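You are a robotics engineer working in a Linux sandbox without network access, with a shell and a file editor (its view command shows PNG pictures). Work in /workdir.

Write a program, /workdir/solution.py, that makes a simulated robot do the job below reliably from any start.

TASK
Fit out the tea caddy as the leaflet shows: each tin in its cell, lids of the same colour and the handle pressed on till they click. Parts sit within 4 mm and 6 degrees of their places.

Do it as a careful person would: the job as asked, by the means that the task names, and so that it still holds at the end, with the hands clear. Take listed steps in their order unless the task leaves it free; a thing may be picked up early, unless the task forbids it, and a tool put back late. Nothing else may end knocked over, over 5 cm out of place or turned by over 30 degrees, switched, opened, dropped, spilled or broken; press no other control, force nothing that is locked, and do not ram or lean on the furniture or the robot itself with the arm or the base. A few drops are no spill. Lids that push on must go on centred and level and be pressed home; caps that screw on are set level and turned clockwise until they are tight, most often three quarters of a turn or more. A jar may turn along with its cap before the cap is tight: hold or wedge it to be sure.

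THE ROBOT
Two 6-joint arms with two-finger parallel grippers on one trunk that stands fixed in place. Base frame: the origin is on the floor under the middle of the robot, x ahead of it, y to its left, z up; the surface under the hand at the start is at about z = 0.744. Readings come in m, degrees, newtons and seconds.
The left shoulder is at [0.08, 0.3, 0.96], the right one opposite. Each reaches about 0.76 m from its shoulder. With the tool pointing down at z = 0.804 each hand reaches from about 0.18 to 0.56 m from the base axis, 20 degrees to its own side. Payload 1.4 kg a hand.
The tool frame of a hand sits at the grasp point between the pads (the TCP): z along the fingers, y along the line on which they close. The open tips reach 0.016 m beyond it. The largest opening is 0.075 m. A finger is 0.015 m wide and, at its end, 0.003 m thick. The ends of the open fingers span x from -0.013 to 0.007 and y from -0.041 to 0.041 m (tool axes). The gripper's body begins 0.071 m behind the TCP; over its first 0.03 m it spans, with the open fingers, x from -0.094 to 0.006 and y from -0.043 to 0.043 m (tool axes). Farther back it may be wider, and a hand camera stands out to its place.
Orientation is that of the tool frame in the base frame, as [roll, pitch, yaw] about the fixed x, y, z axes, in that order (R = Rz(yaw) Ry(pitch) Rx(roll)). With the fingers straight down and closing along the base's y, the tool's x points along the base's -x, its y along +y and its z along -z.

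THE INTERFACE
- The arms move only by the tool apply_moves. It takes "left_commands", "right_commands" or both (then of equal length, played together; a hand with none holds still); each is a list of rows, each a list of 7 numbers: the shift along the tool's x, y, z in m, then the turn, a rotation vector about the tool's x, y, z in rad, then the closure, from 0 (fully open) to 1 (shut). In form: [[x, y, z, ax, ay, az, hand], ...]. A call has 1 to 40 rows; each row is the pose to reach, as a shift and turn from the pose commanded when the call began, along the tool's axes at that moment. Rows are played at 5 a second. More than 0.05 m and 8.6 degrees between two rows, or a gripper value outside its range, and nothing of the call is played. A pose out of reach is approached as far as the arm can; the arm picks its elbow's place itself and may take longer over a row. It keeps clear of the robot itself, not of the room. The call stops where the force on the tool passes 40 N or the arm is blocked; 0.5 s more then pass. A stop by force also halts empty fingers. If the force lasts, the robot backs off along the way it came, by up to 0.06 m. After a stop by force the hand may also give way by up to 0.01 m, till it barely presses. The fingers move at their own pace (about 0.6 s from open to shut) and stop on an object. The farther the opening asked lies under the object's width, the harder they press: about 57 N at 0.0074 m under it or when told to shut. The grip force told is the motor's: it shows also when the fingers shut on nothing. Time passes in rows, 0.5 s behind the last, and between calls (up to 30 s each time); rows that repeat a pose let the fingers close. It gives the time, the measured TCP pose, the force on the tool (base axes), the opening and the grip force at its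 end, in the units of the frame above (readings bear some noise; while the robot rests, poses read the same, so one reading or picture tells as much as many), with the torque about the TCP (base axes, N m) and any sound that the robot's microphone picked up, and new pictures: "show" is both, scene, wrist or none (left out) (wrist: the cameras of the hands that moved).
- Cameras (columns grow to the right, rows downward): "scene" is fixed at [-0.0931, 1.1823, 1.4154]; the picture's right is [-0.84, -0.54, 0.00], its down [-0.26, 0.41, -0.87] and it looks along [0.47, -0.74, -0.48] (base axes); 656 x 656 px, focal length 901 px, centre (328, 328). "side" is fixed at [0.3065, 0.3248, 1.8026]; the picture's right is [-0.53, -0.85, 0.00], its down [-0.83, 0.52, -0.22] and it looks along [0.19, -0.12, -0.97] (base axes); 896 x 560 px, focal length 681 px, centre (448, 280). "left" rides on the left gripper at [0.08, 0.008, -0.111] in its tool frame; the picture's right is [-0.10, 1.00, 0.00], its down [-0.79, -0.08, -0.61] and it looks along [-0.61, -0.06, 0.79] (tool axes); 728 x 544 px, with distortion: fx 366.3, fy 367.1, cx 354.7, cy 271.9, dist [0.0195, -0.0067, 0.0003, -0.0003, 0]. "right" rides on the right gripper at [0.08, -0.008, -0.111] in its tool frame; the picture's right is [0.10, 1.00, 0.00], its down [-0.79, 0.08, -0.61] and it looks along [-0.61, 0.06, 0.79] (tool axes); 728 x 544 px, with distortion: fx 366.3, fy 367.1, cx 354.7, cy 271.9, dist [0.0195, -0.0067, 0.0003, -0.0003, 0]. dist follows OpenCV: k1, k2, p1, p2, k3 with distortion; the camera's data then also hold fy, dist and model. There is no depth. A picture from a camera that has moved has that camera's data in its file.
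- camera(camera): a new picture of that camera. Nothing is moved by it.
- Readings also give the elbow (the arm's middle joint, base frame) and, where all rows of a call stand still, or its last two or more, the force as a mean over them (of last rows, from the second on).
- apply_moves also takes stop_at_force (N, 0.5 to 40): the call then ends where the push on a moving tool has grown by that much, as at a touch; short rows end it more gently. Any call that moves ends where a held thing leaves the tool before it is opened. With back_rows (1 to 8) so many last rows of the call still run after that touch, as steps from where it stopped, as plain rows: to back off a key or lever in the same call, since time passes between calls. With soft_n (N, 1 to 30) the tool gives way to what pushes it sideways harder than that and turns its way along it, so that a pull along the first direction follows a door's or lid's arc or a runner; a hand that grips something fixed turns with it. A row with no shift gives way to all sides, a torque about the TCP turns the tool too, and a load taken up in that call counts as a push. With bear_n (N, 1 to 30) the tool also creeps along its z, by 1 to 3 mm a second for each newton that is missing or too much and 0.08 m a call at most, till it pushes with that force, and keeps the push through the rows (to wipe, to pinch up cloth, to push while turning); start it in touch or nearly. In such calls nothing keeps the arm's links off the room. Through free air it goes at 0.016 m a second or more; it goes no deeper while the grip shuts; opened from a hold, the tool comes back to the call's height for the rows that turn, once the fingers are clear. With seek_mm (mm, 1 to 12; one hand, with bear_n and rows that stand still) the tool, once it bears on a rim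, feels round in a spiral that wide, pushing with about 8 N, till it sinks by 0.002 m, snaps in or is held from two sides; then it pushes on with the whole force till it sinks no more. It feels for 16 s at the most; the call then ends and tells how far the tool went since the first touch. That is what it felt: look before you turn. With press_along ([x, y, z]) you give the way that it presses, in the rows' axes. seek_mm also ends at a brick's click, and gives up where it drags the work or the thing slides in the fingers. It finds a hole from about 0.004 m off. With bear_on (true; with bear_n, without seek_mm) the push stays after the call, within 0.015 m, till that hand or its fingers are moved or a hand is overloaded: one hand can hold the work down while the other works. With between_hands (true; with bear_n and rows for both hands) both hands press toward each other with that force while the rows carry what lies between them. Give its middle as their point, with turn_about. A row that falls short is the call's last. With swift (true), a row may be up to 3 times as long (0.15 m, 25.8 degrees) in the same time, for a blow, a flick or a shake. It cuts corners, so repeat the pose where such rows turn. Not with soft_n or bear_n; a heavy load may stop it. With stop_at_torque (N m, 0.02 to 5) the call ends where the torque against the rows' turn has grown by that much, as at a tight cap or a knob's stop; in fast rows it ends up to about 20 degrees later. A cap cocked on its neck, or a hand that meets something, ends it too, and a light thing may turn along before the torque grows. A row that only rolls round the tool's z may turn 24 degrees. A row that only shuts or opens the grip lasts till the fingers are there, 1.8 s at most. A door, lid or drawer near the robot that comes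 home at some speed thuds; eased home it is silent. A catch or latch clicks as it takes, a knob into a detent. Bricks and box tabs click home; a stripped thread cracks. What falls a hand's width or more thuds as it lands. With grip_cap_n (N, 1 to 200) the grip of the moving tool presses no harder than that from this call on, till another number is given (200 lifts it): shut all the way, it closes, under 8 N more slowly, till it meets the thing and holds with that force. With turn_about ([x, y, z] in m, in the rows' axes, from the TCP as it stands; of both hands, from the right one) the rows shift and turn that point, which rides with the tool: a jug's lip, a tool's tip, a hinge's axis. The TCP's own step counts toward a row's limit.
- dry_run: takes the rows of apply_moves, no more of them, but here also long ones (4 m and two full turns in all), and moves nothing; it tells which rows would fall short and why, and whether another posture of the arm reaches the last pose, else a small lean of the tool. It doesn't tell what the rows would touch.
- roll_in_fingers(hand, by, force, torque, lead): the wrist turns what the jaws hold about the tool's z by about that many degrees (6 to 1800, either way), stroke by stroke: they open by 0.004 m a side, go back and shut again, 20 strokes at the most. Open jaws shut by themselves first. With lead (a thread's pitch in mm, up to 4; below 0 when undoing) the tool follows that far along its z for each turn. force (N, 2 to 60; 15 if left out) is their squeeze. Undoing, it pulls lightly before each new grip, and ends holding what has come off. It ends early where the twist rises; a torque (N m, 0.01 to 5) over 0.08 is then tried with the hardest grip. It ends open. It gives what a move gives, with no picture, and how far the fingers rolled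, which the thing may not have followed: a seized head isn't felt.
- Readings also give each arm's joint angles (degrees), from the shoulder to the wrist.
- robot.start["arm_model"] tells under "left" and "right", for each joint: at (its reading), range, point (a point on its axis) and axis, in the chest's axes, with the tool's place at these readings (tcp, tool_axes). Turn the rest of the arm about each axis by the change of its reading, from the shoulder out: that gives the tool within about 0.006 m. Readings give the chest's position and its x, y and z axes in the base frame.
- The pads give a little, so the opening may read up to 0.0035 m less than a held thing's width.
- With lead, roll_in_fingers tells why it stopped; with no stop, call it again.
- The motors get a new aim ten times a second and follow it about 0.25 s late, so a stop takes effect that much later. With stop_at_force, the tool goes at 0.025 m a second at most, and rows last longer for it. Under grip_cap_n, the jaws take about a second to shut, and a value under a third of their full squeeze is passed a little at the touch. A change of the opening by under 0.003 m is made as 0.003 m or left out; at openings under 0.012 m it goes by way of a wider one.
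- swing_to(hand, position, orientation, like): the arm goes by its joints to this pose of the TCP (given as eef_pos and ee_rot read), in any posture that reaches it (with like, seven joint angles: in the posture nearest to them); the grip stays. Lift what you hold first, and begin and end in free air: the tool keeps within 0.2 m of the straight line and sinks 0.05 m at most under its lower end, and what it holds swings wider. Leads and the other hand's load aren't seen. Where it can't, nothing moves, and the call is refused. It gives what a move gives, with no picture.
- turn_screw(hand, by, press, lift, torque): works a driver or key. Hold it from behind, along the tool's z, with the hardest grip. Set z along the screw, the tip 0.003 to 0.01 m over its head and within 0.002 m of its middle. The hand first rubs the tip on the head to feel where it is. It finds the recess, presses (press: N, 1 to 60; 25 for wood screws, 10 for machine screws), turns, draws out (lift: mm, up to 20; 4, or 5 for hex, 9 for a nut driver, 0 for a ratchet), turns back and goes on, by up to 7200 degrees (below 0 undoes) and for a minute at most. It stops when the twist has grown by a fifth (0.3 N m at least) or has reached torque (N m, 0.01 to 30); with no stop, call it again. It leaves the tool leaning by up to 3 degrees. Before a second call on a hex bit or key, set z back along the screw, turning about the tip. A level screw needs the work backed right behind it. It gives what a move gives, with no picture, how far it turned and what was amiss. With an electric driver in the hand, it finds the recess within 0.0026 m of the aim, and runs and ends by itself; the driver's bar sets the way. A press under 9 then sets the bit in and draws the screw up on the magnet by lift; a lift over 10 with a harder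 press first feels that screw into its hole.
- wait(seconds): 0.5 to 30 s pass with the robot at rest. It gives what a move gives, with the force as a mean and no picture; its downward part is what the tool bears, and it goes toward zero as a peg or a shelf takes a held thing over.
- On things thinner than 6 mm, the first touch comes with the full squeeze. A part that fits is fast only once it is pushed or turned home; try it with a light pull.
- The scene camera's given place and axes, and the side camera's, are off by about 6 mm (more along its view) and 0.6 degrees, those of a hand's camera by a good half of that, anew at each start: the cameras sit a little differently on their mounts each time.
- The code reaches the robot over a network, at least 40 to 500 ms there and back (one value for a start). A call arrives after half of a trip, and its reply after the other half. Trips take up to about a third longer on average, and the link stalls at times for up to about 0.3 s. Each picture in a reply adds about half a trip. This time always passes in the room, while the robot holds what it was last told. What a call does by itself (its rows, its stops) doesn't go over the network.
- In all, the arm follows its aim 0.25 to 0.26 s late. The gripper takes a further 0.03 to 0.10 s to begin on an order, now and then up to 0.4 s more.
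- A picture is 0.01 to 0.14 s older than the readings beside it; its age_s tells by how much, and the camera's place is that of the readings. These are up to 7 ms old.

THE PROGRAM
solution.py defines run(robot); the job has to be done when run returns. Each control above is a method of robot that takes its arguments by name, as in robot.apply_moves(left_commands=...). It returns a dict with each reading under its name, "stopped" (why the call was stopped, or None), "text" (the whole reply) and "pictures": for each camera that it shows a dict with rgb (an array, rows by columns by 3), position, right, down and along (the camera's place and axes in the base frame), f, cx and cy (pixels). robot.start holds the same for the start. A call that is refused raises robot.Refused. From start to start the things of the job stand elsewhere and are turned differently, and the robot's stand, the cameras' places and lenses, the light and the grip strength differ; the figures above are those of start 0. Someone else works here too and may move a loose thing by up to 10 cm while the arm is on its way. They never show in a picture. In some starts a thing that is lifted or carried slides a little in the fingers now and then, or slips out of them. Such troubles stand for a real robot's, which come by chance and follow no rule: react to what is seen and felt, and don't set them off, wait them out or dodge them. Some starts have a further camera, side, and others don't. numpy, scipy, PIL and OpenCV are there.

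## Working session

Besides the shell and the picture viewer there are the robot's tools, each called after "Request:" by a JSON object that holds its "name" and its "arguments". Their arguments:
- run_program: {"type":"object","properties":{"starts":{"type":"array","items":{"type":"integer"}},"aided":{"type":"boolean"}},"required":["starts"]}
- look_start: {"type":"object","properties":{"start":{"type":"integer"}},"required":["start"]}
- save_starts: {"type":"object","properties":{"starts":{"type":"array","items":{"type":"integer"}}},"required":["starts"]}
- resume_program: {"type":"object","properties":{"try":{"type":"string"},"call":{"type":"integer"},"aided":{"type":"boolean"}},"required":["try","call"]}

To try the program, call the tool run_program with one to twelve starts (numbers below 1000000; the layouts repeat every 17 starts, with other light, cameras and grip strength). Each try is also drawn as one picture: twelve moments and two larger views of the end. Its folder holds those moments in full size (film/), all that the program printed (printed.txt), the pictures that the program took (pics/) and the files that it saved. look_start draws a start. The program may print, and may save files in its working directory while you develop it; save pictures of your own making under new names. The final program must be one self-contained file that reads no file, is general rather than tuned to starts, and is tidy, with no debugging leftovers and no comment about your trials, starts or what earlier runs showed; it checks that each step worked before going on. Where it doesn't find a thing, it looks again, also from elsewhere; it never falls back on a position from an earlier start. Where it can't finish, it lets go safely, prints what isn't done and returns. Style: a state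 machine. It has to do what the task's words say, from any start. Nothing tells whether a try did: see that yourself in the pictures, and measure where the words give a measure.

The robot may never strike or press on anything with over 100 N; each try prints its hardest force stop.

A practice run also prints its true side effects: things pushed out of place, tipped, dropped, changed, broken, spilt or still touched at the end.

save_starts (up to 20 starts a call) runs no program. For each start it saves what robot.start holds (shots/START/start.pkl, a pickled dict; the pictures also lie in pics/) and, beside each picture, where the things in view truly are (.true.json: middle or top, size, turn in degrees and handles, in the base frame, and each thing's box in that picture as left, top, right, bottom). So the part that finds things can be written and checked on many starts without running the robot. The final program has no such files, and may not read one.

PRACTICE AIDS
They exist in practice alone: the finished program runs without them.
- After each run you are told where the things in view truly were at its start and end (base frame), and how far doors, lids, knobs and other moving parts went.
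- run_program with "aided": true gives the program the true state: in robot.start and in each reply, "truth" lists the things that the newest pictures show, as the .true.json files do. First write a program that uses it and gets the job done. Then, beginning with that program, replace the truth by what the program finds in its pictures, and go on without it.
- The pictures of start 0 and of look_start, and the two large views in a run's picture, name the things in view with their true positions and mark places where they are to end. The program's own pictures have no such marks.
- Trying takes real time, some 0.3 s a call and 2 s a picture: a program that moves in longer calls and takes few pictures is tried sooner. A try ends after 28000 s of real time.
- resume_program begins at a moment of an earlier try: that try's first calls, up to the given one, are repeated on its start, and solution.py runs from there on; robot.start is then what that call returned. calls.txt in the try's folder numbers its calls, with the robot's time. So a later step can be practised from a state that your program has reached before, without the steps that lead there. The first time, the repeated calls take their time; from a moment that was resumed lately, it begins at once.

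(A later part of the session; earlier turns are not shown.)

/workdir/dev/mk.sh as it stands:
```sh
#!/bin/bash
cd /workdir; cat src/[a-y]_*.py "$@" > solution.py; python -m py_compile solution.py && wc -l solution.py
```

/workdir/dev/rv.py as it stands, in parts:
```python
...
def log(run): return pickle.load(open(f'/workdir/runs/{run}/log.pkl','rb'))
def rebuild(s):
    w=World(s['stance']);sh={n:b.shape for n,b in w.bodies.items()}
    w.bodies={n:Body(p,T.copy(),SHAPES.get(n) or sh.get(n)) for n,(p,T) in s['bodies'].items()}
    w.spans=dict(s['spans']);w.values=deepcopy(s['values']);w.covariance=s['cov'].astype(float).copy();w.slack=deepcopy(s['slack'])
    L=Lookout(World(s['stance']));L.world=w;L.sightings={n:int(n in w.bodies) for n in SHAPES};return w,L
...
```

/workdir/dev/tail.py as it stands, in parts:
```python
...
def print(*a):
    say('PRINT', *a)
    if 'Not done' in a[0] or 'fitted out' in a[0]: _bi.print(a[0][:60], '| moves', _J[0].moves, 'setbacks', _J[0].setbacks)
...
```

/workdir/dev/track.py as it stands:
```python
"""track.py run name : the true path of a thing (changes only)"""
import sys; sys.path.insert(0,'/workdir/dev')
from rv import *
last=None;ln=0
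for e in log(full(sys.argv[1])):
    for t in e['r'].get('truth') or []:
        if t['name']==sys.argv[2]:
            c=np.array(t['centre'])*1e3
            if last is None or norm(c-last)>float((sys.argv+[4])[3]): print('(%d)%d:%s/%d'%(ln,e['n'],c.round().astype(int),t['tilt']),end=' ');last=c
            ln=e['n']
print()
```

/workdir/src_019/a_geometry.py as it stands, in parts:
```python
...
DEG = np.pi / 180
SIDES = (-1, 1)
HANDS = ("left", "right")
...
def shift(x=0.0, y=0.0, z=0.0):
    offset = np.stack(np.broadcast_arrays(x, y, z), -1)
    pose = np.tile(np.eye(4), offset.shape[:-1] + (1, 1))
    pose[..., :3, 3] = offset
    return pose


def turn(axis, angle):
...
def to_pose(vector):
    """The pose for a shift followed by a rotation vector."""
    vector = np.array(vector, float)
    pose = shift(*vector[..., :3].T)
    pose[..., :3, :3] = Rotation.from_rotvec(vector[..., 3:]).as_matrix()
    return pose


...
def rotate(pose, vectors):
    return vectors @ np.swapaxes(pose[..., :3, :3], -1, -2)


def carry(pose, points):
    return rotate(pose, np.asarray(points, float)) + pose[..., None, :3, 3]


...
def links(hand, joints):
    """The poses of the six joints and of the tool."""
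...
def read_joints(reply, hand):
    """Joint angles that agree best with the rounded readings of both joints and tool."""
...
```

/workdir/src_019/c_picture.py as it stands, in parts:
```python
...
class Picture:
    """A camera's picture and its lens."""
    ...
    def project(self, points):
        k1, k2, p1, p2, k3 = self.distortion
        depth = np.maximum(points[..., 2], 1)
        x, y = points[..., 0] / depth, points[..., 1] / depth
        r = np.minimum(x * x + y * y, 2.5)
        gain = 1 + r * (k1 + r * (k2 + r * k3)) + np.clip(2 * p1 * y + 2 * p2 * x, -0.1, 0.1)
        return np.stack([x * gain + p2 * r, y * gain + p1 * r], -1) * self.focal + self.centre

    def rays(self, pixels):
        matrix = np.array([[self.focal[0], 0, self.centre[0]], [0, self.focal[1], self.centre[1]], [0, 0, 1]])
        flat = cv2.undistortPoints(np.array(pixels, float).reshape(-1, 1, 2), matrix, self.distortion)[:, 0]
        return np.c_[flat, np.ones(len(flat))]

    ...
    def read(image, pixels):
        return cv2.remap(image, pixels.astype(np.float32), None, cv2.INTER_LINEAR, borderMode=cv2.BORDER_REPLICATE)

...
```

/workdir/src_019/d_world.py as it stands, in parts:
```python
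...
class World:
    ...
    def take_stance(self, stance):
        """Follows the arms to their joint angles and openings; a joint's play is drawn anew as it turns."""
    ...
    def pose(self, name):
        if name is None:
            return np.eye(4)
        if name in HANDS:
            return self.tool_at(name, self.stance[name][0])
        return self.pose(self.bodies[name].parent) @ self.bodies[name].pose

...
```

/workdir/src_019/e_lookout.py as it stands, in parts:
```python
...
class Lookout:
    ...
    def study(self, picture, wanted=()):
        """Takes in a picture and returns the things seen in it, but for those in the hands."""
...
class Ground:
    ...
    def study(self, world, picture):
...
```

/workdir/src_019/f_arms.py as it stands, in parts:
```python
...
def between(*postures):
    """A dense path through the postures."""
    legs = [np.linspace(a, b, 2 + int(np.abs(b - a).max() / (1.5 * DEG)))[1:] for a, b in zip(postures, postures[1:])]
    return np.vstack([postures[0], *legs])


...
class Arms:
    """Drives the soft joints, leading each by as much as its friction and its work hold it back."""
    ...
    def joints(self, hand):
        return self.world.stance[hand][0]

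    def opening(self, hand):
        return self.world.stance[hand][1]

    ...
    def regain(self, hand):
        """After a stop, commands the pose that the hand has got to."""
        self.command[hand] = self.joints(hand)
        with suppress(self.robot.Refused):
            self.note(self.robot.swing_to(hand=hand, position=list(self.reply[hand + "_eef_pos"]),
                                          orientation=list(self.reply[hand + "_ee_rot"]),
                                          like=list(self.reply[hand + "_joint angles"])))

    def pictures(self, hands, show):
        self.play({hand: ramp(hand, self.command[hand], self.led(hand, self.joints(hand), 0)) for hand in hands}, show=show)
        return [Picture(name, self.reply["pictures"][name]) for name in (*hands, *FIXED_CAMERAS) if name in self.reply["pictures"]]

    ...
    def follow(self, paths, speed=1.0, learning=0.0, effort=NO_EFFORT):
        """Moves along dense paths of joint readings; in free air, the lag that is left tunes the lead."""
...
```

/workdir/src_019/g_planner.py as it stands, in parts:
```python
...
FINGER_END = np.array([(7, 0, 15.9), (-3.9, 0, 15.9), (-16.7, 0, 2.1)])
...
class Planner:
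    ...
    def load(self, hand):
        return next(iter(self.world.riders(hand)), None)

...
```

View /workdir/v/a.png

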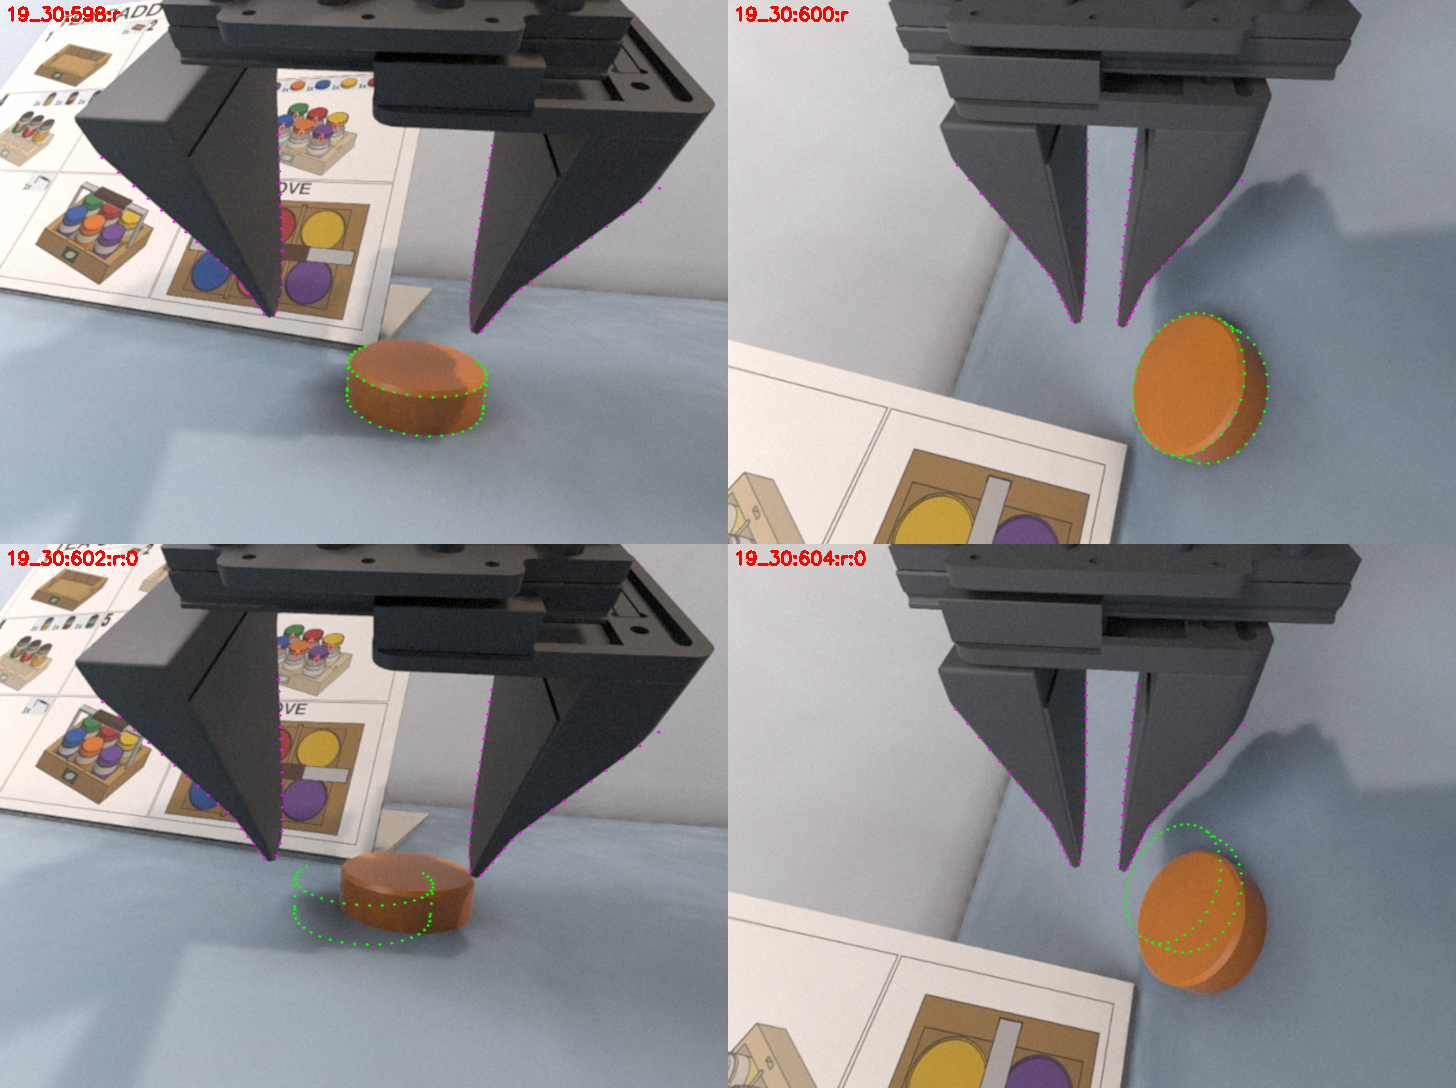

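```bash
cd /workdir && cat > /tmp/a.py <<'E'
import sys; sys.path.insert(0,'/workdir/dev')
from rv import *
np.set_printoptions(precision=1,suppress=True,linewidth=200)
Lg=log('019_start30')
for n in (518,519,537,538,559,560,579,580,595,596,597,598,599,600,601,602,685,686,687,688,689,690):
    e=Lg[n]; q=read_joints(e['r'],'right')
    w=e.get('world')
    print(n,e['by'][:6],'q',q/DEG,'lag',(e['cmd']['right']-q)/DEG,e['r']['right_contact_force'],e['poses']['orange lid'][:2,3],w and w['slack']['right'][0]/DEG)
print([ (t['name'],t['centre'],t['size'],t['yaw']) for t in Lg[598]['r']['truth']])
E
python /tmp/a.py | sed -E 's/ +/ /g; s/\[ /[/g'
```

```text
518 travel q [11.6 83.3 -58.8 6.9 2. -89.5] lag [-0.1 1.4 -1.3 -0.8 0.8 -1.1] [-4.4, -1.4, 1.9] [795.4 -212.6] None
519 look q [11.6 83.2 -58.4 6.3 2. -89.4] lag [-0. -0.2 -0.6 0.7 0.3 -0.1] [10.1, 0.6, -1.1] [802.5 -227.2] -0.18
537 travel q [12.6 82.1 -56.7 7.1 10.3 -83.5] lag [0. 2.1 -2.5 1.9 1. 0.6] [-4.4, -1.0, 1.7] [786.2 -229. ] None
538 look q [12.7 82.1 -55.3 6.9 10.3 -83.5] lag [-0.1 0.2 -2.2 0.4 0.2 0. ] [10.3, 1.6, -2.4] [790.3 -238.9] -0.18
559 travel q [3.6 84.3 -66.8 23. -26.3 64.8] lag [-0.2 3.5 -4.6 1.5 -0.8 0.7] [2.6, -0.2, 2.3] [725.8 -147.5] None
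560 look q [3.5 84.3 -67.2 22.9 -26.3 64.7] lag [0. 0.4 -1.1 0.5 0.2 0.1] [-9.1, -0.5, 1.1] [738. -167.2] 0.18
579 travel q [14.2 65.7 -26.6 -2.2 -3.5 -93.6] lag [0. 1.7 -0.2 -0.5 0.9 -1.3] [2.1, 0.0, 3.4] [736.4 -168.8] None
580 look q [14.2 65.6 -26.6 -2.3 -3.6 -93.5] lag [-0. -0. -0.7 0.2 0.3 -0.1] [4.2, 0.5, 0.2] [724.2 -147.6] 0.18
595 go q [7.6 47. 9.8 -18.5 -0.7 87.8] lag [-0.2 -2.2 -0.6 1.7 0.1 -0. ] [4.9, 0.4, -5.4] [632.6 -183.7] None
596 look q [7.7 47.1 9.9 -18.6 -0.7 87.8] lag [-0.1 -0.4 -0.7 0.2 0.2 0. ] [-1.5, 0.0, -1.1] [718.1 -150.1] -0.08052975252629707
597 travel q [14.2 80.1 -65. 27.1 3.7 2.8] lag [0.4 1.5 -2.1 -0.3 1. -1. ] [-12.1, -3.9, 1.7] [718.1 -150.1] None
598 look q [14.2 80.1 -64.7 26.8 3.7 2.9] lag [-0.1 -0.2 -1. 0.4 0.2 -0.1] [10.8, 2.5, -0.7] [728.8 -168.5] -0.18
599 travel q [7.7 65.1 -25.3 -2.7 -1.7 87.9] lag [-0.4 1.4 -0. -1. -0.9 0.7] [1.4, -0.3, 3.1] [728.8 -168.5] None
600 look q [7.7 65. -25.2 -2.9 -1.6 87.9] lag [-0.1 -0.1 -0.8 0.3 0.2 0. ] [-1.6, 0.0, -0.4] [718.6 -151.3] 0.12344918902691633
601 travel q [14.1 78. -62.6 25.7 3.4 2.6] lag [0.2 3.8 -4.9 1.2 0.9 -1.1] [-1.7, -0.4, 3.0] [718.6 -151.3] None
602 look q [14.2 77.8 -58.4 23.9 3.4 2.6] lag [-0.2 -0.1 -4.9 1.9 0.2 -0. ] [9.5, 2.6, -3.8] [726.2 -164.9] -0.18
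685 travel q [19.6 69.5 -41.1 13.9 21.8 20. ] lag [0.1 2. -0.6 -1. 1.4 -1.2] [1.2, -0.4, 3.0] [700.3 -140.7] None
686 look q [19.6 69.2 -41. 13.6 21.8 20.1] lag [-0. -0. -0.9 0.2 0.2 -0. ] [3.7, 1.5, 0.8] [700.4 -140.9] -0.17997420741161896
687 settle q [19.4 70.9 -42.3 12.6 21.8 20.1] lag [0.2 1.9 -2.1 1.9 0.3 0. ] [-11.6, -4.7, 1.6] [700.4 -140.9] None
688 settle q [19.3 70.8 -42.1 13.3 21.8 20.1] lag [0. 1.9 -2.2 1.6 0.2 0. ] [-16.2, -5.5, 3.0] [700.4 -140.9] None
689 go q [19.2 72.7 -42.6 10.6 21.8 19.3] lag [0. 2. -0.3 -0.8 0.3 -1.1] [1.5, 0.5, 2.9] [700.4 -140.9] None
690 settle q [19.2 72.8 -41.9 10.7 21.8 19.4] lag [-0.1 1.6 -1.6 1.5 0.2 -0. ] [-11.0, -4.0, 3.0] [700.4 -140.9] None
[('tea caddy', [0.449, 0.006, 0.772], [0.21, 0.129, 0.044], -93.0), ('long divider', [0.449, 0.006, 0.775], [0.178, 0.005, 0.038], 87.0), ('short divider', [0.45, 0.036, 0.775], [0.119, 0.005, 0.038], -3.0), ('short divider', [0.448, -0.023, 0.775], [0.119, 0.005, 0.038], -3.0), ('green tea tin', [0.482, 0.066, 0.791], [0.05, 0.05, 0.071], -176.0), ('red tea tin', [0.476, 0.006, 0.791], [0.05, 0.05, 0.071], 68.0), ('yellow tea tin', [0.474, -0.054, 0.791], [0.05, 0.05, 0.071], -155.0), ('blue tea tin', [0.42, 0.068, 0.791], [0.05, 0.05, 0.071], -102.0), ('orange tea tin', [0.418, 0.009, 0.791], [0.05, 0.05, 0.071], -83.0), ('purple tea tin', [0.415, -0.049, 0.791], [0.05, 0.05, 0.071], -36.0), ('green tin lid', [0.482, 0.066, 0.825], [0.052, 0.052, 0.014], -131.0), ('red tin lid', [0.476, 0.006, 0.825], [0.052, 0.052, 0.014], -82.0), ('yellow tin lid', [0.474, -0.054, 0.825], [0.052, 0.052, 0.014], 37.0), ('blue tin lid', [0.42, 0.068, 0.825], [0.052, 0.052, 0.014], 56.0), ('orange tin lid', [0.722, -0.143, 0.757], [0.052, 0.052, 0.014], 177.0), ('purple tin lid', [0.415, -0.049, 0.825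], [0.052, 0.052, 0.014], 111.0)]
```

```bash
cd /workdir && cat > /tmp/a.py <<'E'
import sys; sys.path.insert(0,'/workdir/dev')
from rv import *
import re
np.set_printoptions(precision=1,suppress=True,linewidth=200)
Lg=log('019_start30')
for n in (598,600): print([Lg[n]['r'][k] for k in Lg[n]['r'] if 'chest' in k or k=='right_joint angles'])
for r in sorted(glob.glob('runs/01[89]_*')):
    Lg=log(r[5:]); txt=open(r+'/log.txt').read()
    for m in re.finditer(r'\[(\d+) \d+\] == MOVE (.*?) (left|right) ->',txt):
        n,name,h=int(m[1]),m[2],m[3]
        e=next((e for e in Lg[n+1:n+5] if e['by']=='look'),None)
        if not e or 'poses' not in e or (r.endswith('30') and n>600): continue
        q=read_joints(e['r'],h)
        if q[1]>68*DEG:
            d=rotate(turn('z',-q[0]),e['poses'][name][:3,3]-Lg[n]['poses'][name][:3,3])
            print(r[5:],e['n'],name[:9],h[0],(q/DEG).round(),d[:2],e['poses'][h][:3,3].round())
E
python /tmp/a.py | sed -E 's/ +/ /g; s/\[ /[/g; s/\.([] ])/\1/g'
```

```text
[[14.2, 80.1, 0.0, 25.3, 26.8, 93.7, 2.9], [-0.0002, 0.0, 0.9602], [[1.0, 0.0, 0.0], [0.0, 1.0, 0.0], [0.0, 0.0, 1.0]]]
[[7.7, 65.0, 0.0, 64.8, -2.9, 88.4, 87.9], [-0.0002, 0.0, 0.9602], [[1.0, 0.0, 0.0], [0.0, 1.0, 0.0], [0.0, 0.0, 1.0]]]
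018_start0 25 rack r [27 73 -64 55 12 25] [-2.8 -0.5] [593 -40 823]
018_start14 79 caddy l [1 71 -46 16 17 17] [0 0] [725 272 804]
018_start14 681 orange ti l [5 69 -51 20 -4 -1] [-0 -0] [737 367 852]
018_start7 744 red tin l [15 71 -59 61 19 94] [-1.2 -0.7] [642 441 825]
018_start7 948 red lid l [-20 70 -37 11 7 5] [0.6 0.4] [664 64 776]
019_start13 481 orange li r [3 77 -45 10 -20 71] [0 -0] [723 -171 779]
019_start13 544 orange li r [8 80 -58 17 -16 -15] [5.1 -10.6] [732 -171 778]
019_start13 546 orange li r [11 77 -50 12 1 0] [-0.3 2.4] [729 -187 765]
019_start14 127 caddy l [1 71 -46 16 16 17] [0 0] [726 273 804]
019_start15 323 blue lid l [-7 84 -74 55 42 53] [-3.3 -0.8] [648 151 795]
019_start15 323 blue lid l [-7 84 -74 55 42 53] [-3.3 -0.8] [648 151 795]
019_start15 323 blue lid l [-7 84 -74 55 42 53] [-3.3 -0.8] [648 151 795]
019_start2 95 rack r [-1 72 -56 28 -18 -15] [0 -0] [722 -269 831]
019_start2 427 purple li l [-15 69 -49 41 -3 -5] [-0 -0] [634 153 795]
019_start23 463 blue lid r [3 79 -59 23 2 4] [0 -0.1] [734 -271 779]
019_start30 519 orange li r [12 83 -58 6 2 -89] [4 -15.7] [788 -210 804]
019_start30 520 orange li r [12 83 -58 6 2 -89] [1.4 0.6] [788 -210 803]
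019_start30 538 orange li r [13 82 -55 7 10 -84] [1.7 -10.5] [774 -224 796]
019_start30 540 orange li r [12 84 -59 9 10 -83] [1.2 -5.9] [779 -234 798]
019_start30 560 orange li r [3 84 -67 23 -26 65] [11 -20.4] [728 -155 813]
019_start30 598 orange li r [14 80 -65 27 4 3] [5.8 -20.5] [716 -153 794]
019_start30 602 orange li r [14 78 -58 24 3 3] [4 -15.1] [708 -154 782]
019_start33 222 purple ti l [-16 70 -50 17 -4 -2] [-6.1 -5.4] [713 124 849]
019_start33 283 blue tin l [2 72 -49 8 4 3] [-8.7 -5.5] [756 324 851]
019_start33 394 yellow li r [11 73 -45 25 -33 -35] [-0 0] [663 -121 772]
019_start5 291 red tin l [-18 82 -64 -0 2 -0] [-0 -0] [766 61 848]
019_start5 335 blue tin l [-3 72 -52 6 -2 -2] [-0.1 -0 ] [776 267 860]
019_start6 472 blue lid r [5 78 -52 11 -4 -91] [0.1 -0 ] [777 -273 801]
019_start6 484 blue lid r [9 80 -52 5 13 -78] [0.3 -0.4] [771 -270 806]
019_start6 501 blue lid r [15 71 -38 6 11 -77] [-0.1 -0.1] [734 -193 804]
019_start6 514 blue lid r [15 76 -56 19 19 20] [0.2 -0 ] [726 -161 808]
019_start7 408 red lid l [-21 70 -37 10 -2 -3] [-0 0] [671 69 780]
```

```bash
cd /workdir && ls runs/019_start30/film; grep -E "^\[(519|538|560|59[6-9]|6[0-4][0-9]) " runs/019_start30/log.txt | grep look | awk '{printf "%s %s ", $1,$2}'; export OMP_NUM_THREADS=1; python dev/rv.py 19_30:519:r:0 19_30:560:r:0 19_13:544:r:0 19_30:686:r:0
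```

```text
00_0s.png
01_56s.png
02_125s.png
03_205s.png
04_322s.png
05_507s.png
06_823s.png
07_973s.png
08_1200s.png
09_1486s.png
10_1830s.png
11_1942s.png
[519 1288] [538 1343] [560 1402] [596 1500] [598 1507] [600 1515] [602 1521] [604 1528] [606 1534] [608 1542] [610 1548] [612 1556] [614 1561] [616 1569] [618 1575] [620 1583] [622 1589] [624 1597] [626 1602] [628 1610] [630 1616] [632 1624] [634 1629] [636 1637] [638 1643] [640 1651] [642 1656] [644 1664] [646 1669] [648 1677] 19_30:519:r:0 orli .07/1.00/6/.6
19_30:560:r:0 orli .08/1.00/1/.5
19_13:544:r:0 orli .10/1.00/2/.8
19_30:686:r:0 
```

View /workdir/v/a.png

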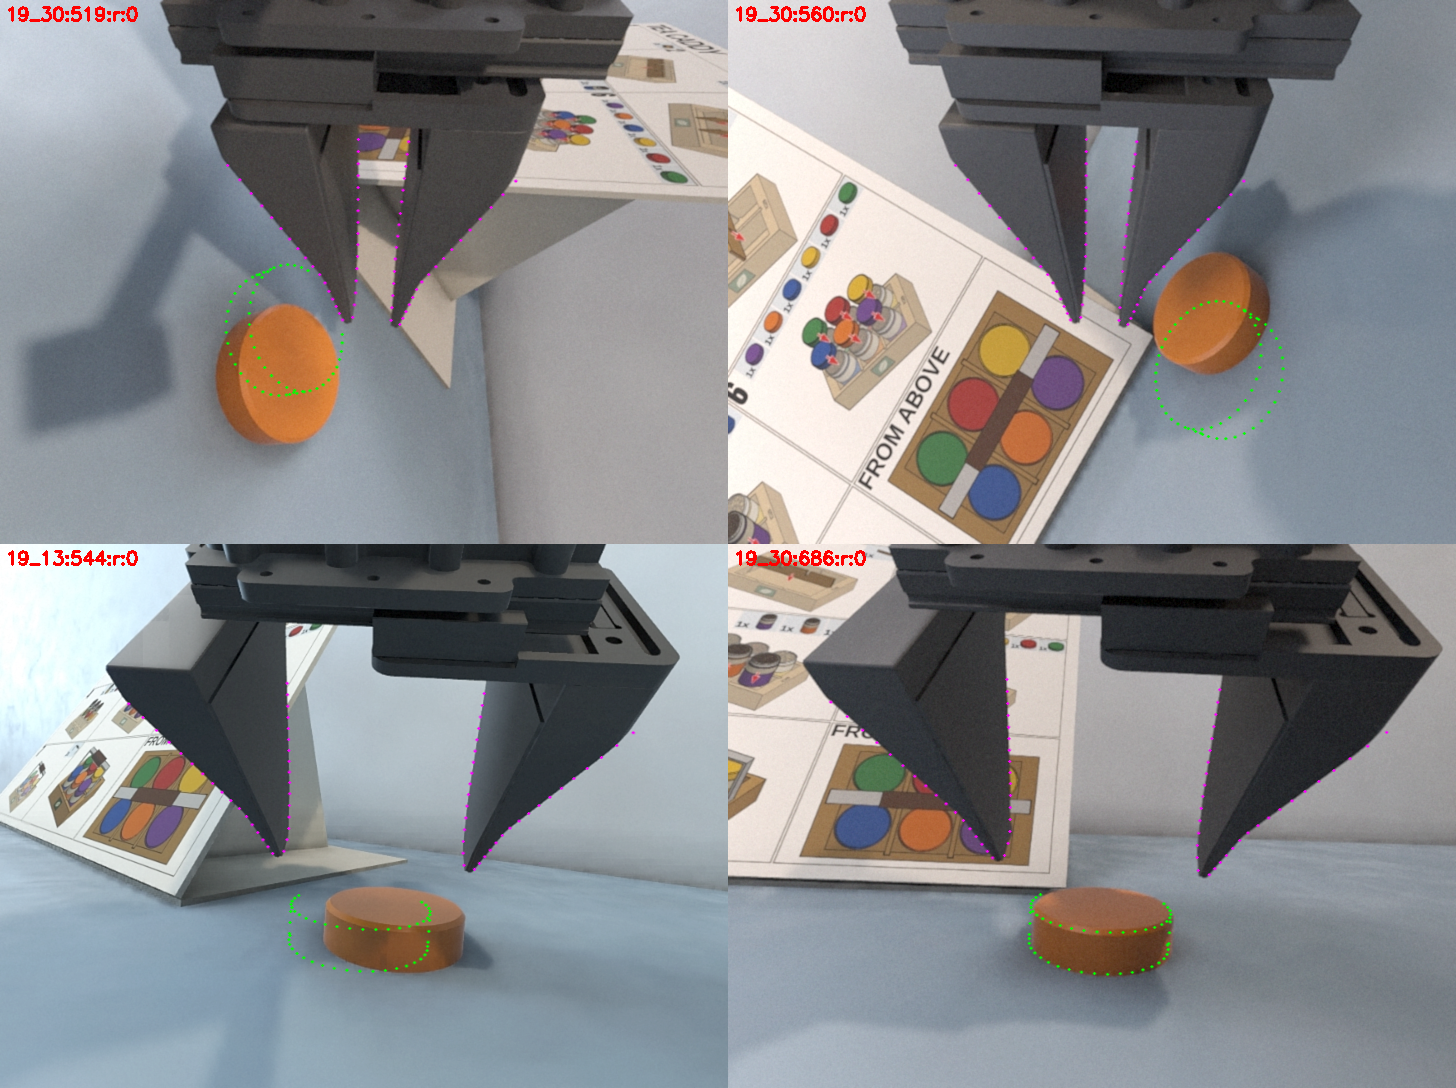

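View /workdir/runs/019_start30/film/09_1486s.png

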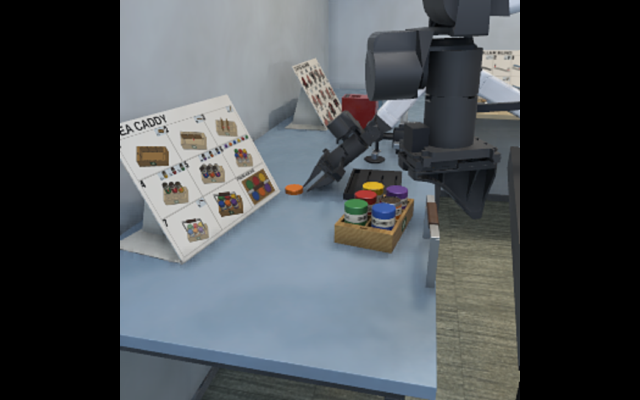

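```bash
cd /workdir && python - <<'E'
import cv2,glob,numpy as np
a=cv2.imread('runs/019_start30/pics/000_scene.png')[60:400,200:620]
fs=sorted(glob.glob('runs/019_start30/pics/*_right.png'))
b=cv2.imread(fs[3])[::-1,::-1]
cv2.imwrite('v/a.png',np.hstack([cv2.resize(a,(672,544),interpolation=cv2.INTER_CUBIC),b]))
E
```

```text
(no output)
```

View /workdir/v/a.png

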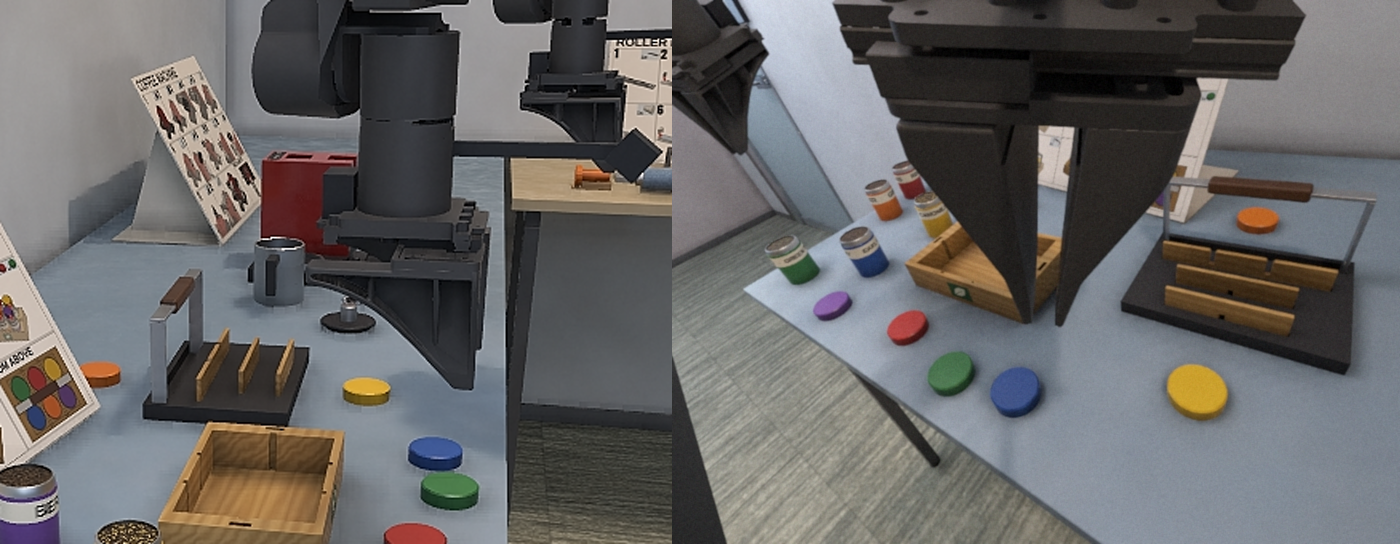

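```bash
cd /workdir && python dev/track.py 19_13 "orange tin lid" 2.5; python dev/track.py 19_30 "orange tin lid" 1.5; grep -E "MOVE orange lid" runs/019_start13/log.txt; cat > /tmp/t.py <<'E'

def run(robot):
    import pickle
    np.set_printoptions(precision=1, suppress=True, linewidth=200)
    A = Arms(robot); A.closure = {h: 1 - A.opening(h) / 75 for h in HANDS}; h = 'right'; A.regain(h); out = []
    for q in ([14.2,80.1,-64.7,26.8,3.7,2.9],[14.2,76,-64.7,30,3.7,2.9],[14.2,70,-64.7,36,3.7,2.9],[14.2,64,-40,15,3.7,2.9],[14.2,70,-40,12,3.7,2.9],[7,70,-40,12,3.7,2.9],[7,78,-62,26,3.7,2.9],[11,78,-62,26,3.7,2.9],[14,78,-62,26,3.7,2.9],[11,78,-62,26,3.7,2.9]):
        A.follow({h: between(A.joints(h), np.array(q) * DEG)}, 0.5)
        A.pictures([h], 'wrist'); r = dict(A.reply); out.append(r)
    pickle.dump(out, open('out.pkl', 'wb'))
E
dev/mk.sh /tmp/t.py
```

```text
(0)0:[ 742 -163  742]/0 (488)489:[ 739 -162  742]/0 (521)522:[ 733 -162  742]/0 (552)553:[ 733 -162  769]/0 (553)554:[386  17 835]/1 (555)556:[391  16 828]/1 (556)557:[393  16 825]/2 (562)563:[391  14 819]/0 (566)567:[392  15 822]/1 (567)568:[392  14 818]/0 (569)570:[390  10 811]/1 
(0)0:[ 798 -206  757]/0 (527)528:[ 806 -206  757]/0 (528)529:[ 809 -205  757]/0 (529)530:[ 798 -211  757]/0 (530)531:[ 787 -219  757]/0 (531)532:[ 789 -220  757]/0 (546)547:[ 784 -218  757]/0 (547)548:[ 776 -213  757]/0 (548)549:[ 767 -203  757]/0 (549)550:[ 757 -187  757]/0 (550)551:[ 746 -171  757]/0 (551)552:[ 739 -156  757]/0 (552)553:[ 730 -142  757]/0 (553)554:[ 731 -140  757]/0 (556)557:[ 728 -141  757]/0 (586)587:[ 726 -142  757]/0 (587)588:[ 722 -143  757]/0 (606)607:[ 722 -137  757]/0 (622)623:[ 721 -135  757]/0 (630)631:[ 723 -128  757]/0 (650)651:[ 732 -120  757]/0 (657)658:[ 730 -121  757]/0 (658)659:[ 728 -122  757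]/0 (674)675:[ 724 -123  757]/0 (675)676:[ 708 -131  757]/0 (676)677:[ 704 -133  757]/0 (691)692:[ 705 -132  786]/0 (692)693:[420   9 852]/0 (694)695:[418   7 844]/1 (695)696:[419   9 837]/0 (697)698:[417   8 828]/1 (699)700:[417   5 826]/1 (702)703:[418   6 825]/0 
[478 1111] == MOVE orange lid right -> table cost 10.1 tilt 50 from [ 744. -164.] to [ 740. -160.]
[512 1201] == MOVE orange lid right -> table cost 5.5 tilt 50 from [ 741. -167.] to [ 640. -180.]
[542 1275] == MOVE orange lid right -> orange tin cost 5.1 tilt 49 from [ 735. -167.] to [393.   8.]
[544 1280] == MOVE orange lid right -> orange tin cost 4.8 tilt 49 from [ 741. -177.] to [393.   8.]
2150 solution.py
```

Request:
{"name": "resume_program", "arguments": {"try": "019_start30", "call": 598, "aided": true}}

```text
start 30: the program ran to its end; ended at 1540 s after 21 calls; force stops 0; side effects: none; picture: runs/022_start30/film.png
truly, at the start (base frame, m): tea caddy middle [0.518, 0.064, 0.772], turned -81.0 degrees; long divider middle [0.665, -0.228, 0.774], turned -80.0 degrees; short divider middle [0.586, -0.241, 0.774], turned -80.0 degrees; short divider middle [0.625, -0.235, 0.774], turned -80.0 degrees; green tea tin middle [0.342, 0.371, 0.785], turned 126.0 degrees; red tea tin middle [0.623, 0.452, 0.785], turned 149.0 degrees; yellow tea tin middle [0.555, 0.253, 0.785], turned -113.0 degrees; blue tea tin middle [0.423, 0.265, 0.785], turned -40.0 degrees; orange tea tin middle [0.541, 0.417, 0.785], turned 160.0 degrees; purple tea tin middle [0.673, 0.189, 0.785], turned 11.0 degrees; green tin lid middle [0.369, -0.033, 0.757], turned -88.0 degrees; red tin lid middle [0.379, 0.078, 0.757], turned 144.0 degrees; yellow tin lid middle [0.497, -0.255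, 0.757], turned -70.0 degrees; blue tin lid middle [0.396, -0.111, 0.757], turned -172.0 degrees; orange tin lid middle [0.798, -0.206, 0.757], turned 178.0 degrees; purple tin lid middle [0.336, 0.227, 0.757], turned -127.0 degrees
truly, at the end (base frame, m): tea caddy middle [0.449, 0.006, 0.772], turned -93.0 degrees; long divider middle [0.449, 0.006, 0.775], turned 87.0 degrees; short divider middle [0.45, 0.036, 0.775], turned -3.0 degrees; short divider middle [0.448, -0.023, 0.775], turned -3.0 degrees; green tea tin middle [0.482, 0.066, 0.791], turned -176.0 degrees; red tea tin middle [0.476, 0.006, 0.791], turned 68.0 degrees; yellow tea tin middle [0.474, -0.054, 0.791], turned -155.0 degrees; blue tea tin middle [0.42, 0.068, 0.791], turned -102.0 degrees; orange tea tin middle [0.418, 0.009, 0.791], turned -83.0 degrees; purple tea tin middle [0.415, -0.049, 0.791], turned -36.0 degrees; green tin lid middle [0.482, 0.066, 0.825], turned -131.0 degrees; red tin lid middle [0.476, 0.006, 0.825], turned -82.0 degrees; yellow tin lid middle [0.474, -0.054, 0.825], turned 37.0 degrees; blue tin lid middle [0.42, 0.068, 0.825], turned 56.0 degrees; orange tin lid middle [0.755, -0.18, 0.757], turned -172.0 degrees; purple tin lid middle [0.415, -0.049, 0.825], turned 111.0 degrees
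```

```bash
cd /workdir && dev/mk.sh dev/tail.py && export OMP_NUM_THREADS=1 && cat > /tmp/a.py <<'E'
import sys; sys.path.insert(0,'/workdir/dev')
from rv import *
np.set_printoptions(precision=1,suppress=True,linewidth=200)
Lg=log('019_start30'); out=pickle.load(open('runs/022_start30/out.pkl','rb'))
for r in out:
    w,L=rebuild(Lg[598]['world']); w.take_stance({h:(read_joints(r,h),round(r[h+'_width']*1e3,1)) for h in HANDS})
    p=Picture('right',r['pictures']['right']); L.sightings['orange lid']=0; s=L.study(p,['orange lid'])
    t=[np.array(t['centre'])*1e3 for t in r['truth'] if t['name']=='orange tin lid']
    print(w.stance['right'][0]/DEG,w.pose('right')[:3,3],s,t and t[0],t and w.pose('orange lid')[:2,3]-t[0][:2])
E
python /tmp/a.py | sed -E 's/ +/ /g; s/\[ /[/g; s/\.([] ])/\1/g'
```

```text
2216 solution.py
[14.3 80.2 -66.9 28.4 3.8 2.9] [717.4 -153.1 801.9] ['orange lid'] [722 -143 757] [8.2 -27.9]
[14.2 77.1 -65.2 31.6 3.6 2.9] [708.5 -155.8 817.6] ['orange lid'] [722 -143 757] [7.6 -29 ]
[14 72 -68.2 38.6 3.8 2.8] [703.6 -157.2 879.2] [] [722 -143 757] [-3.9 -7.1]
[15 64.7 -39.9 14.8 3.7 3 ] [698.2 -147.4 827.7] ['orange lid'] [722 -143 757] [-3.2 -8.8]
[14.3 70.8 -41.1 12.3 3.7 3 ] [697 -156.4 773.5] ['orange lid'] [722 -143 757] [-3.1 -8.8]
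[7.2 70.6 -39.7 11.8 3.7 2.9] [706.3 -233.6 767.7] [] [751 -181 757] [-32.9 30.9]
[6.5 78.7 -60.6 26.2 3.6 2.8] [721.1 -240.1 782.3] ['orange lid'] [755 -180 757] [4.3 -20.9]
[10.8 79.1 -69 27.1 3.7 2.9] [738.9 -186.2 832.7] [] [755 -180 757] [-36.9 29.9]
[14.1 78.8 -62.3 26.2 3.6 3 ] [713.1 -154.6 792.3] ['orange lid'] [755 -180 757] [5.3 -22.2]
[10.5 77.4 -59.4 24.4 3.7 2.9] [720.3 -192.8 793.1] ['orange lid'] [755 -180 757] [4 -20.9]
```

```bash
cd /workdir && export OMP_NUM_THREADS=1 && cat > /tmp/a.py <<'E'
import sys; sys.path.insert(0,'/workdir/dev')
from rv import *
from scipy.optimize import least_squares
np.set_printoptions(precision=1,suppress=True,linewidth=200)
Lg=log('019_start30'); out=pickle.load(open('runs/022_start30/out.pkl','rb'))
V=[]; sift=cv2.SIFT_create()
for r in out:
    w,L=rebuild(Lg[598]['world']); w.take_stance({h:(read_joints(r,h),round(r[h+'_width']*1e3,1)) for h in HANDS})
    p=Picture('right',r['pictures']['right']); g=cv2.cvtColor(p.rgb,cv2.COLOR_RGB2GRAY)
    k,d=sift.detectAndCompute(g,(cv2.blur(g,(25,25))>120).astype(np.uint8))
    V.append((w.pose('right camera'),w.pose('right'),w.stance['right'][0],p,np.array([x.pt for x in k]),d))
def M(i,j): return {a.queryIdx:a.trainIdx for a,b in cv2.BFMatcher().knnMatch(V[i][5],V[j][5],k=2) if a.distance<.7*b.distance}
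m43=M(4,3)
for j in (0,1,6,8,9,5):
    m=M(4,j); ids=[i for i in m43 if i in m]; P=[];U=[]
    for i in ids:
        a=rotate(V[4][0],V[4][3].rays(V[4][4][i]))[0]; b=rotate(V[3][0],V[3][3].rays(V[3][4][m43[i]]))[0]
        s,*_=np.linalg.lstsq(np.c_[a,-b],V[3][0][:3,3]-V[4][0][:3,3],rcond=None)
        if 120<s[0]<500: P.append(V[4][0][:3,3]+s[0]*a); U.append(V[j][4][m[i]])
    if len(P)<6: print(j,'few'); continue
    P=np.array(P);U=np.array(U); cam,tool,q,p=V[j][:4]; F=shift(*tool[:3,3])@turn('z',q[0])
    f=lambda x:(p.project(carry(inv(F@to_pose(x*[1,1,1,DEG,DEG,DEG])@inv(F)@cam),P))-U).ravel()
    s=least_squares(f,np.zeros(6),loss='soft_l1'); print(j,(q/DEG).round(),len(P),s.x,'res %.1f'%np.median(np.abs(s.fun)))
print(out[0]['right_elbow'],links('right',V[0][2])[2][:3,3], out[0]['left_eef_pos'])
E
python /tmp/a.py | sed -E 's/ +/ /g; s/\[ /[/g; s/\.([] ])/\1/g'
```

```text
0 [14 80 -67 28 4 3] 44 [-5.6 19.1 -3.4 0.2 0.5 1.8] res 0.2
1 [14 77 -65 32 4 3] 30 [-11.1 21.5 -4.7 -0.2 -0.2 0.9] res 0.6
6 [6 79 -61 26 4 3] 6 [66.6 137 -3.4 10.2 19.6 20.5] res 2.1
8 [14 79 -62 26 4 3] 45 [-5.4 11.9 -2 0.1 0.3 1 ] res 0.2
9 [11 77 -59 24 4 3] 13 [-267.4 -276.1 -31.7 -40.4 -36 -2.3] res 10.4
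5 [7 71 -40 12 4 3] 8 [69.1 -13.2 -0.5 2.9 16.6 28.7] res 1.9
[0.332, -0.2311, 1.005] [331.5 -230.8 1004.7] [0.2388, 0.3836, 0.9902]
```

```bash
cd /workdir && export OMP_NUM_THREADS=1 && cat > /tmp/a.py <<'E'
import sys; sys.path.insert(0,'/workdir/dev')
from rv import *
np.set_printoptions(precision=1,suppress=True,linewidth=200)
for run,c,rg in (('019_start30','orange',range(544,551)),('019_start30','orange',range(583,591)),('019_start30','orange',range(672,680)),('019_start13','orange',range(518,525)),('019_start6','blue',range(487,495))):
    Lg=log(run); off=None; print(run)
    for n in rg:
        e=Lg[n]; t=[np.array(t['centre'])*1e3 for t in e['r']['truth'] if t['name']==c+' tin lid']
        if not t: continue
        if off is None: off=e['poses'][c+' lid'][:3,3]+(0,0,7)-t[0]
        q=read_joints(e['r'],'right'); T=e['poses']['right']
        P=carry(T,np.vstack([FINGER_END+(0,s*9.8,0) for s in SIDES])); p=P[P[:,2].argmin()]
        print(n,e['by'][:6],rotate(turn('z',-q[0]),p-t[0]-off-(0,0,7)),t[0][:2],'lag',(e['cmd']['right']-q)/DEG,e['r']['right_contact_force'],e['r']['right_width'])
E
python /tmp/a.py | sed -E 's/ +/ /g; s/\[ /[/g; s/\.([] ])/\1/g'
```

```text
019_start30
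544 settle [-1.5 -7.2 16.9] [788 -221] lag [-0.1 3.7 -5.1 3.3 0.1 0.1] [1.0, 0.2, 1.8] 0.0143
545 go [1.5 -7.4 3.8] [789 -221] lag [0.5 4.1 -6.4 2.3 0.2 -1 ] [-13.2, -3.6, 3.9] 0.0143
546 g [0.2 -6.7 -2 ] [790 -221] lag [-0.2 4.9 1.2 8.6 -1.9 1.5] [5.2, 1.9, 8.0] 0.0135
547 go [-2.6 12.2 -0.7] [784 -218] lag [0.8 0.2 0.4 4.8 -0.5 1.7] [15.9, 1.2, -1.8] 0.0138
548 go [-3.9 16.4 -0.8] [776 -213] lag [0.8 -0.2 1.3 3.8 -0.7 1.6] [16.8, 2.0, -1.7] 0.0138
549 go [-4.2 18 -0.8] [767 -203] lag [0.9 -0.3 1.1 3.9 -1.2 1.6] [15.2, 1.8, -1.9] 0.0138
550 go [-4 19.2 -0.7] [757 -187] lag [0.9 -0.4 0.8 4 -1.7 1.6] [14.7, 1.7, -1.4] 0.0138
019_start30
583 settle [-1.7 4.4 14.2] [728 -141] lag [-0.1 1.6 -1.8 1.4 0.3 0 ] [-13.6, -2.4, 3.3] 0.0143
584 settle [-2 4.4 15.4] [728 -141] lag [-0.1 1.7 -2.2 1.8 0.2 0 ] [-13.9, -2.2, 2.4] 0.0143
585 go [2.5 4.7 5.5] [728 -141] lag [-0.1 1.9 -1.8 -0.6 -1 0 ] [-11.0, -2.2, 4.2] 0.0143
586 g [-0.8 4.3 -3.4] [729 -141] lag [0.1 2.9 1.3 7 1.9 -1.5] [-1.3, -0.4, 6.5] 0.014
587 go [-17.9 -7.6 -1.4] [726 -142] lag [-0.6 -0.1 1.3 5 0 -1.2] [11.2, 3.4, -0.7] 0.014
588 go [-38.7 -1.3 -14.1] [722 -143] lag [-0.7 -0.9 1.3 2.9 0.9 -1.8] [11.1, 2.9, -1.8] 0.014
589 go [-56 -5.9 -13.8] [722 -143] lag [-0.8 -1.1 0.8 2.3 -0 -1 ] [9.9, 3.6, -3.8] 0.0143
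590 go [-72.3 -12.1 -13.4] [722 -143] lag [-0.7 -1.5 0.7 1.5 0.3 -1.2] [9.7, 2.9, -3.4] 0.0143
019_start30
672 settle [-1.8 6.7 17.4] [728 -122] lag [0.3 -0.2 -0.7 -0 0.1 0 ] [-2.4, -2.2, -0.5] 0.014
673 go [-0.8 -3.9 0.3] [728 -122] lag [-0.4 1.7 -0.8 -1.1 -0.5 0.1] [-10.7, -1.4, 4.5] 0.014
674 g [-1.5 -4.5 -3.2] [728 -122] lag [-0.2 3.4 1.9 5.9 1.8 -1.6] [0.4, 0.6, 5.6] 0.0138
675 go [-17.4 -10.6 -1.4] [724 -123] lag [-0.7 -0.1 1.8 4.5 0.1 -1.9] [10.8, 3.5, -0.7] 0.0138
676 go [-19 -11 -1.4] [708 -131] lag [-0.8 -0.2 1.8 4.1 0.4 -1.7] [9.6, 3.9, -1.0] 0.0138
677 go [-39.4 -21.1 -14.1] [704 -133] lag [-0.6 -1 1.6 2.7 0.2 -1.1] [11.2, 3.1, -3.5] 0.0138
678 go [-56.8 -27.9 -14 ] [704 -133] lag [-0.7 -1.3 1.2 2.6 0.3 -1.5] [8.1, 2.2, -3.0] 0.0138
679 go [-73.2 -36.6 -13.7] [704 -133] lag [-0.7 -1.6 1.5 1.3 0.6 -1.3] [8.9, 3.1, -3.0] 0.0138
019_start13
518 settle [-1 3.6 14.6] [739 -162] lag [-0.1 1.8 -1.6 1.3 -0 0 ] [-14.5, -1.7, 4.3] 0.0141
519 go [-0.5 -5.1 0.7] [739 -162] lag [0 1.8 -1.4 -1.1 -0.7 0 ] [-13.6, -2.1, 5.3] 0.0141
520 g [-1.8 -5.5 -3.9] [739 -162] lag [-0 3.5 2.1 5.9 1.2 -1.5] [2.7, 0.1, 6.4] 0.0139
521 go [-19.4 -5.7 -1.6] [737 -162] lag [-0 0.3 1.5 5 0.3 -1.2] [11.6, 2.1, -1.3] 0.0139
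522 go [-38.2 6.8 -14.6] [733 -162] lag [0.4 -0.6 1.5 3.4 0.1 -1.1] [11.5, 1.4, -2.0] 0.014
523 go [-53.2 6.7 -14.2] [733 -162] lag [0.2 -1.1 1.8 2.5 0.4 -0.9] [10.3, 1.6, -2.3] 0.014
524 go [-69.9 6.7 -14 ] [733 -162] lag [0 -1.3 1.4 2.1 0.5 0.3] [10.1, 0.9, -4.0] 0.014
019_start6
487 settle [-2.4 7.1 16.5] [781 -270] lag [0 1.8 -1.5 1.2 -0.1 -0.1] [-13.0, -1.4, 3.3] 0.0139
488 go [-4.6 -3.4 0.4] [781 -270] lag [0.6 1.8 -1.6 -0.9 0.9 0.9] [-16.0, -2.9, 5.1] 0.0139
489 g [-4.1 -3.4 -4 ] [782 -270] lag [0.3 3.3 2.3 7.2 -2.1 1.5] [10.4, 2.2, 5.1] 0.0134
490 go [-4.1 -1.4 -1.3] [772 -251] lag [1.2 -0.2 1.4 4 -1.9 1.7] [15.5, 0.9, -2.5] 0.0138
491 go [-4.9 -0.4 -1.2] [763 -237] lag [1.2 0.4 0.4 3.9 -1.5 1.8] [4.1, -0.5, 0.5] 0.0138
492 go [-0.4 10 -1.1] [755 -225] lag [1.4 0.2 0.9 4.1 -1.5 2 ] [12.8, 1.7, -0.5] 0.0138
493 go [-5.5 1.4 -1.1] [748 -206] lag [1.2 0.3 -0.1 3.8 -2.1 1.7] [14.4, 1.8, -1.8] 0.0138
494 go [-5.7 3 -1.6] [742 -188] lag [1.1 1.6 -0.4 3.1 -1.7 1.6] [-4.4, -2.7, 3.6] 0.0138
```

```bash
cd /workdir && cat > /tmp/a.py <<'E'
import json,glob,numpy as np,collections
R=collections.defaultdict(list)
for s in range(97):
    T={}
    for f in glob.glob(f'shots/{s}/pics/*.true.json'):
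        d=json.load(open(f)); d=d['things'] if isinstance(d,dict) and 'things' in d else d
        for t in d: T[t['name']]=np.array(t['centre'])*1e3
    r={n:min(np.hypot(c[0]-60,c[1]-y) for y in (300,-300)) for n,c in T.items()}
    R[s%17].append((sorted([int(v) for n,v in r.items() if 'lid' in n and v>680]),sorted([int(v) for n,v in r.items() if 'tea tin' in n and v>730])))
for k,v in sorted(R.items()):
    if any(a or b for a,b in v): print(k,'lids',[a for a,b in v],'tins',[b for a,b in v])
E
python /tmp/a.py
```

```text
1 lids [[], [], [], [], [], []] tins [[739], [867], [730, 762, 839, 974], [760, 812, 962], [], [760, 812, 962]]
5 lids [[], [], [], [], [], []] tins [[753], [], [753], [753], [753], [753]]
6 lids [[725], [], [725], [], [724], []] tins [[], [], [], [], [], []]
10 lids [[746], [], [746], [746], [746], [746]] tins [[], [], [], [], [], []]
11 lids [[], [], [], [], [], []] tins [[767], [], [767], [767], [], []]
13 lids [[695], [743], [743], [743], [695]] tins [[], [], [], [], []]
15 lids [[], [], [], [], []] tins [[], [], [801], [], []]
```

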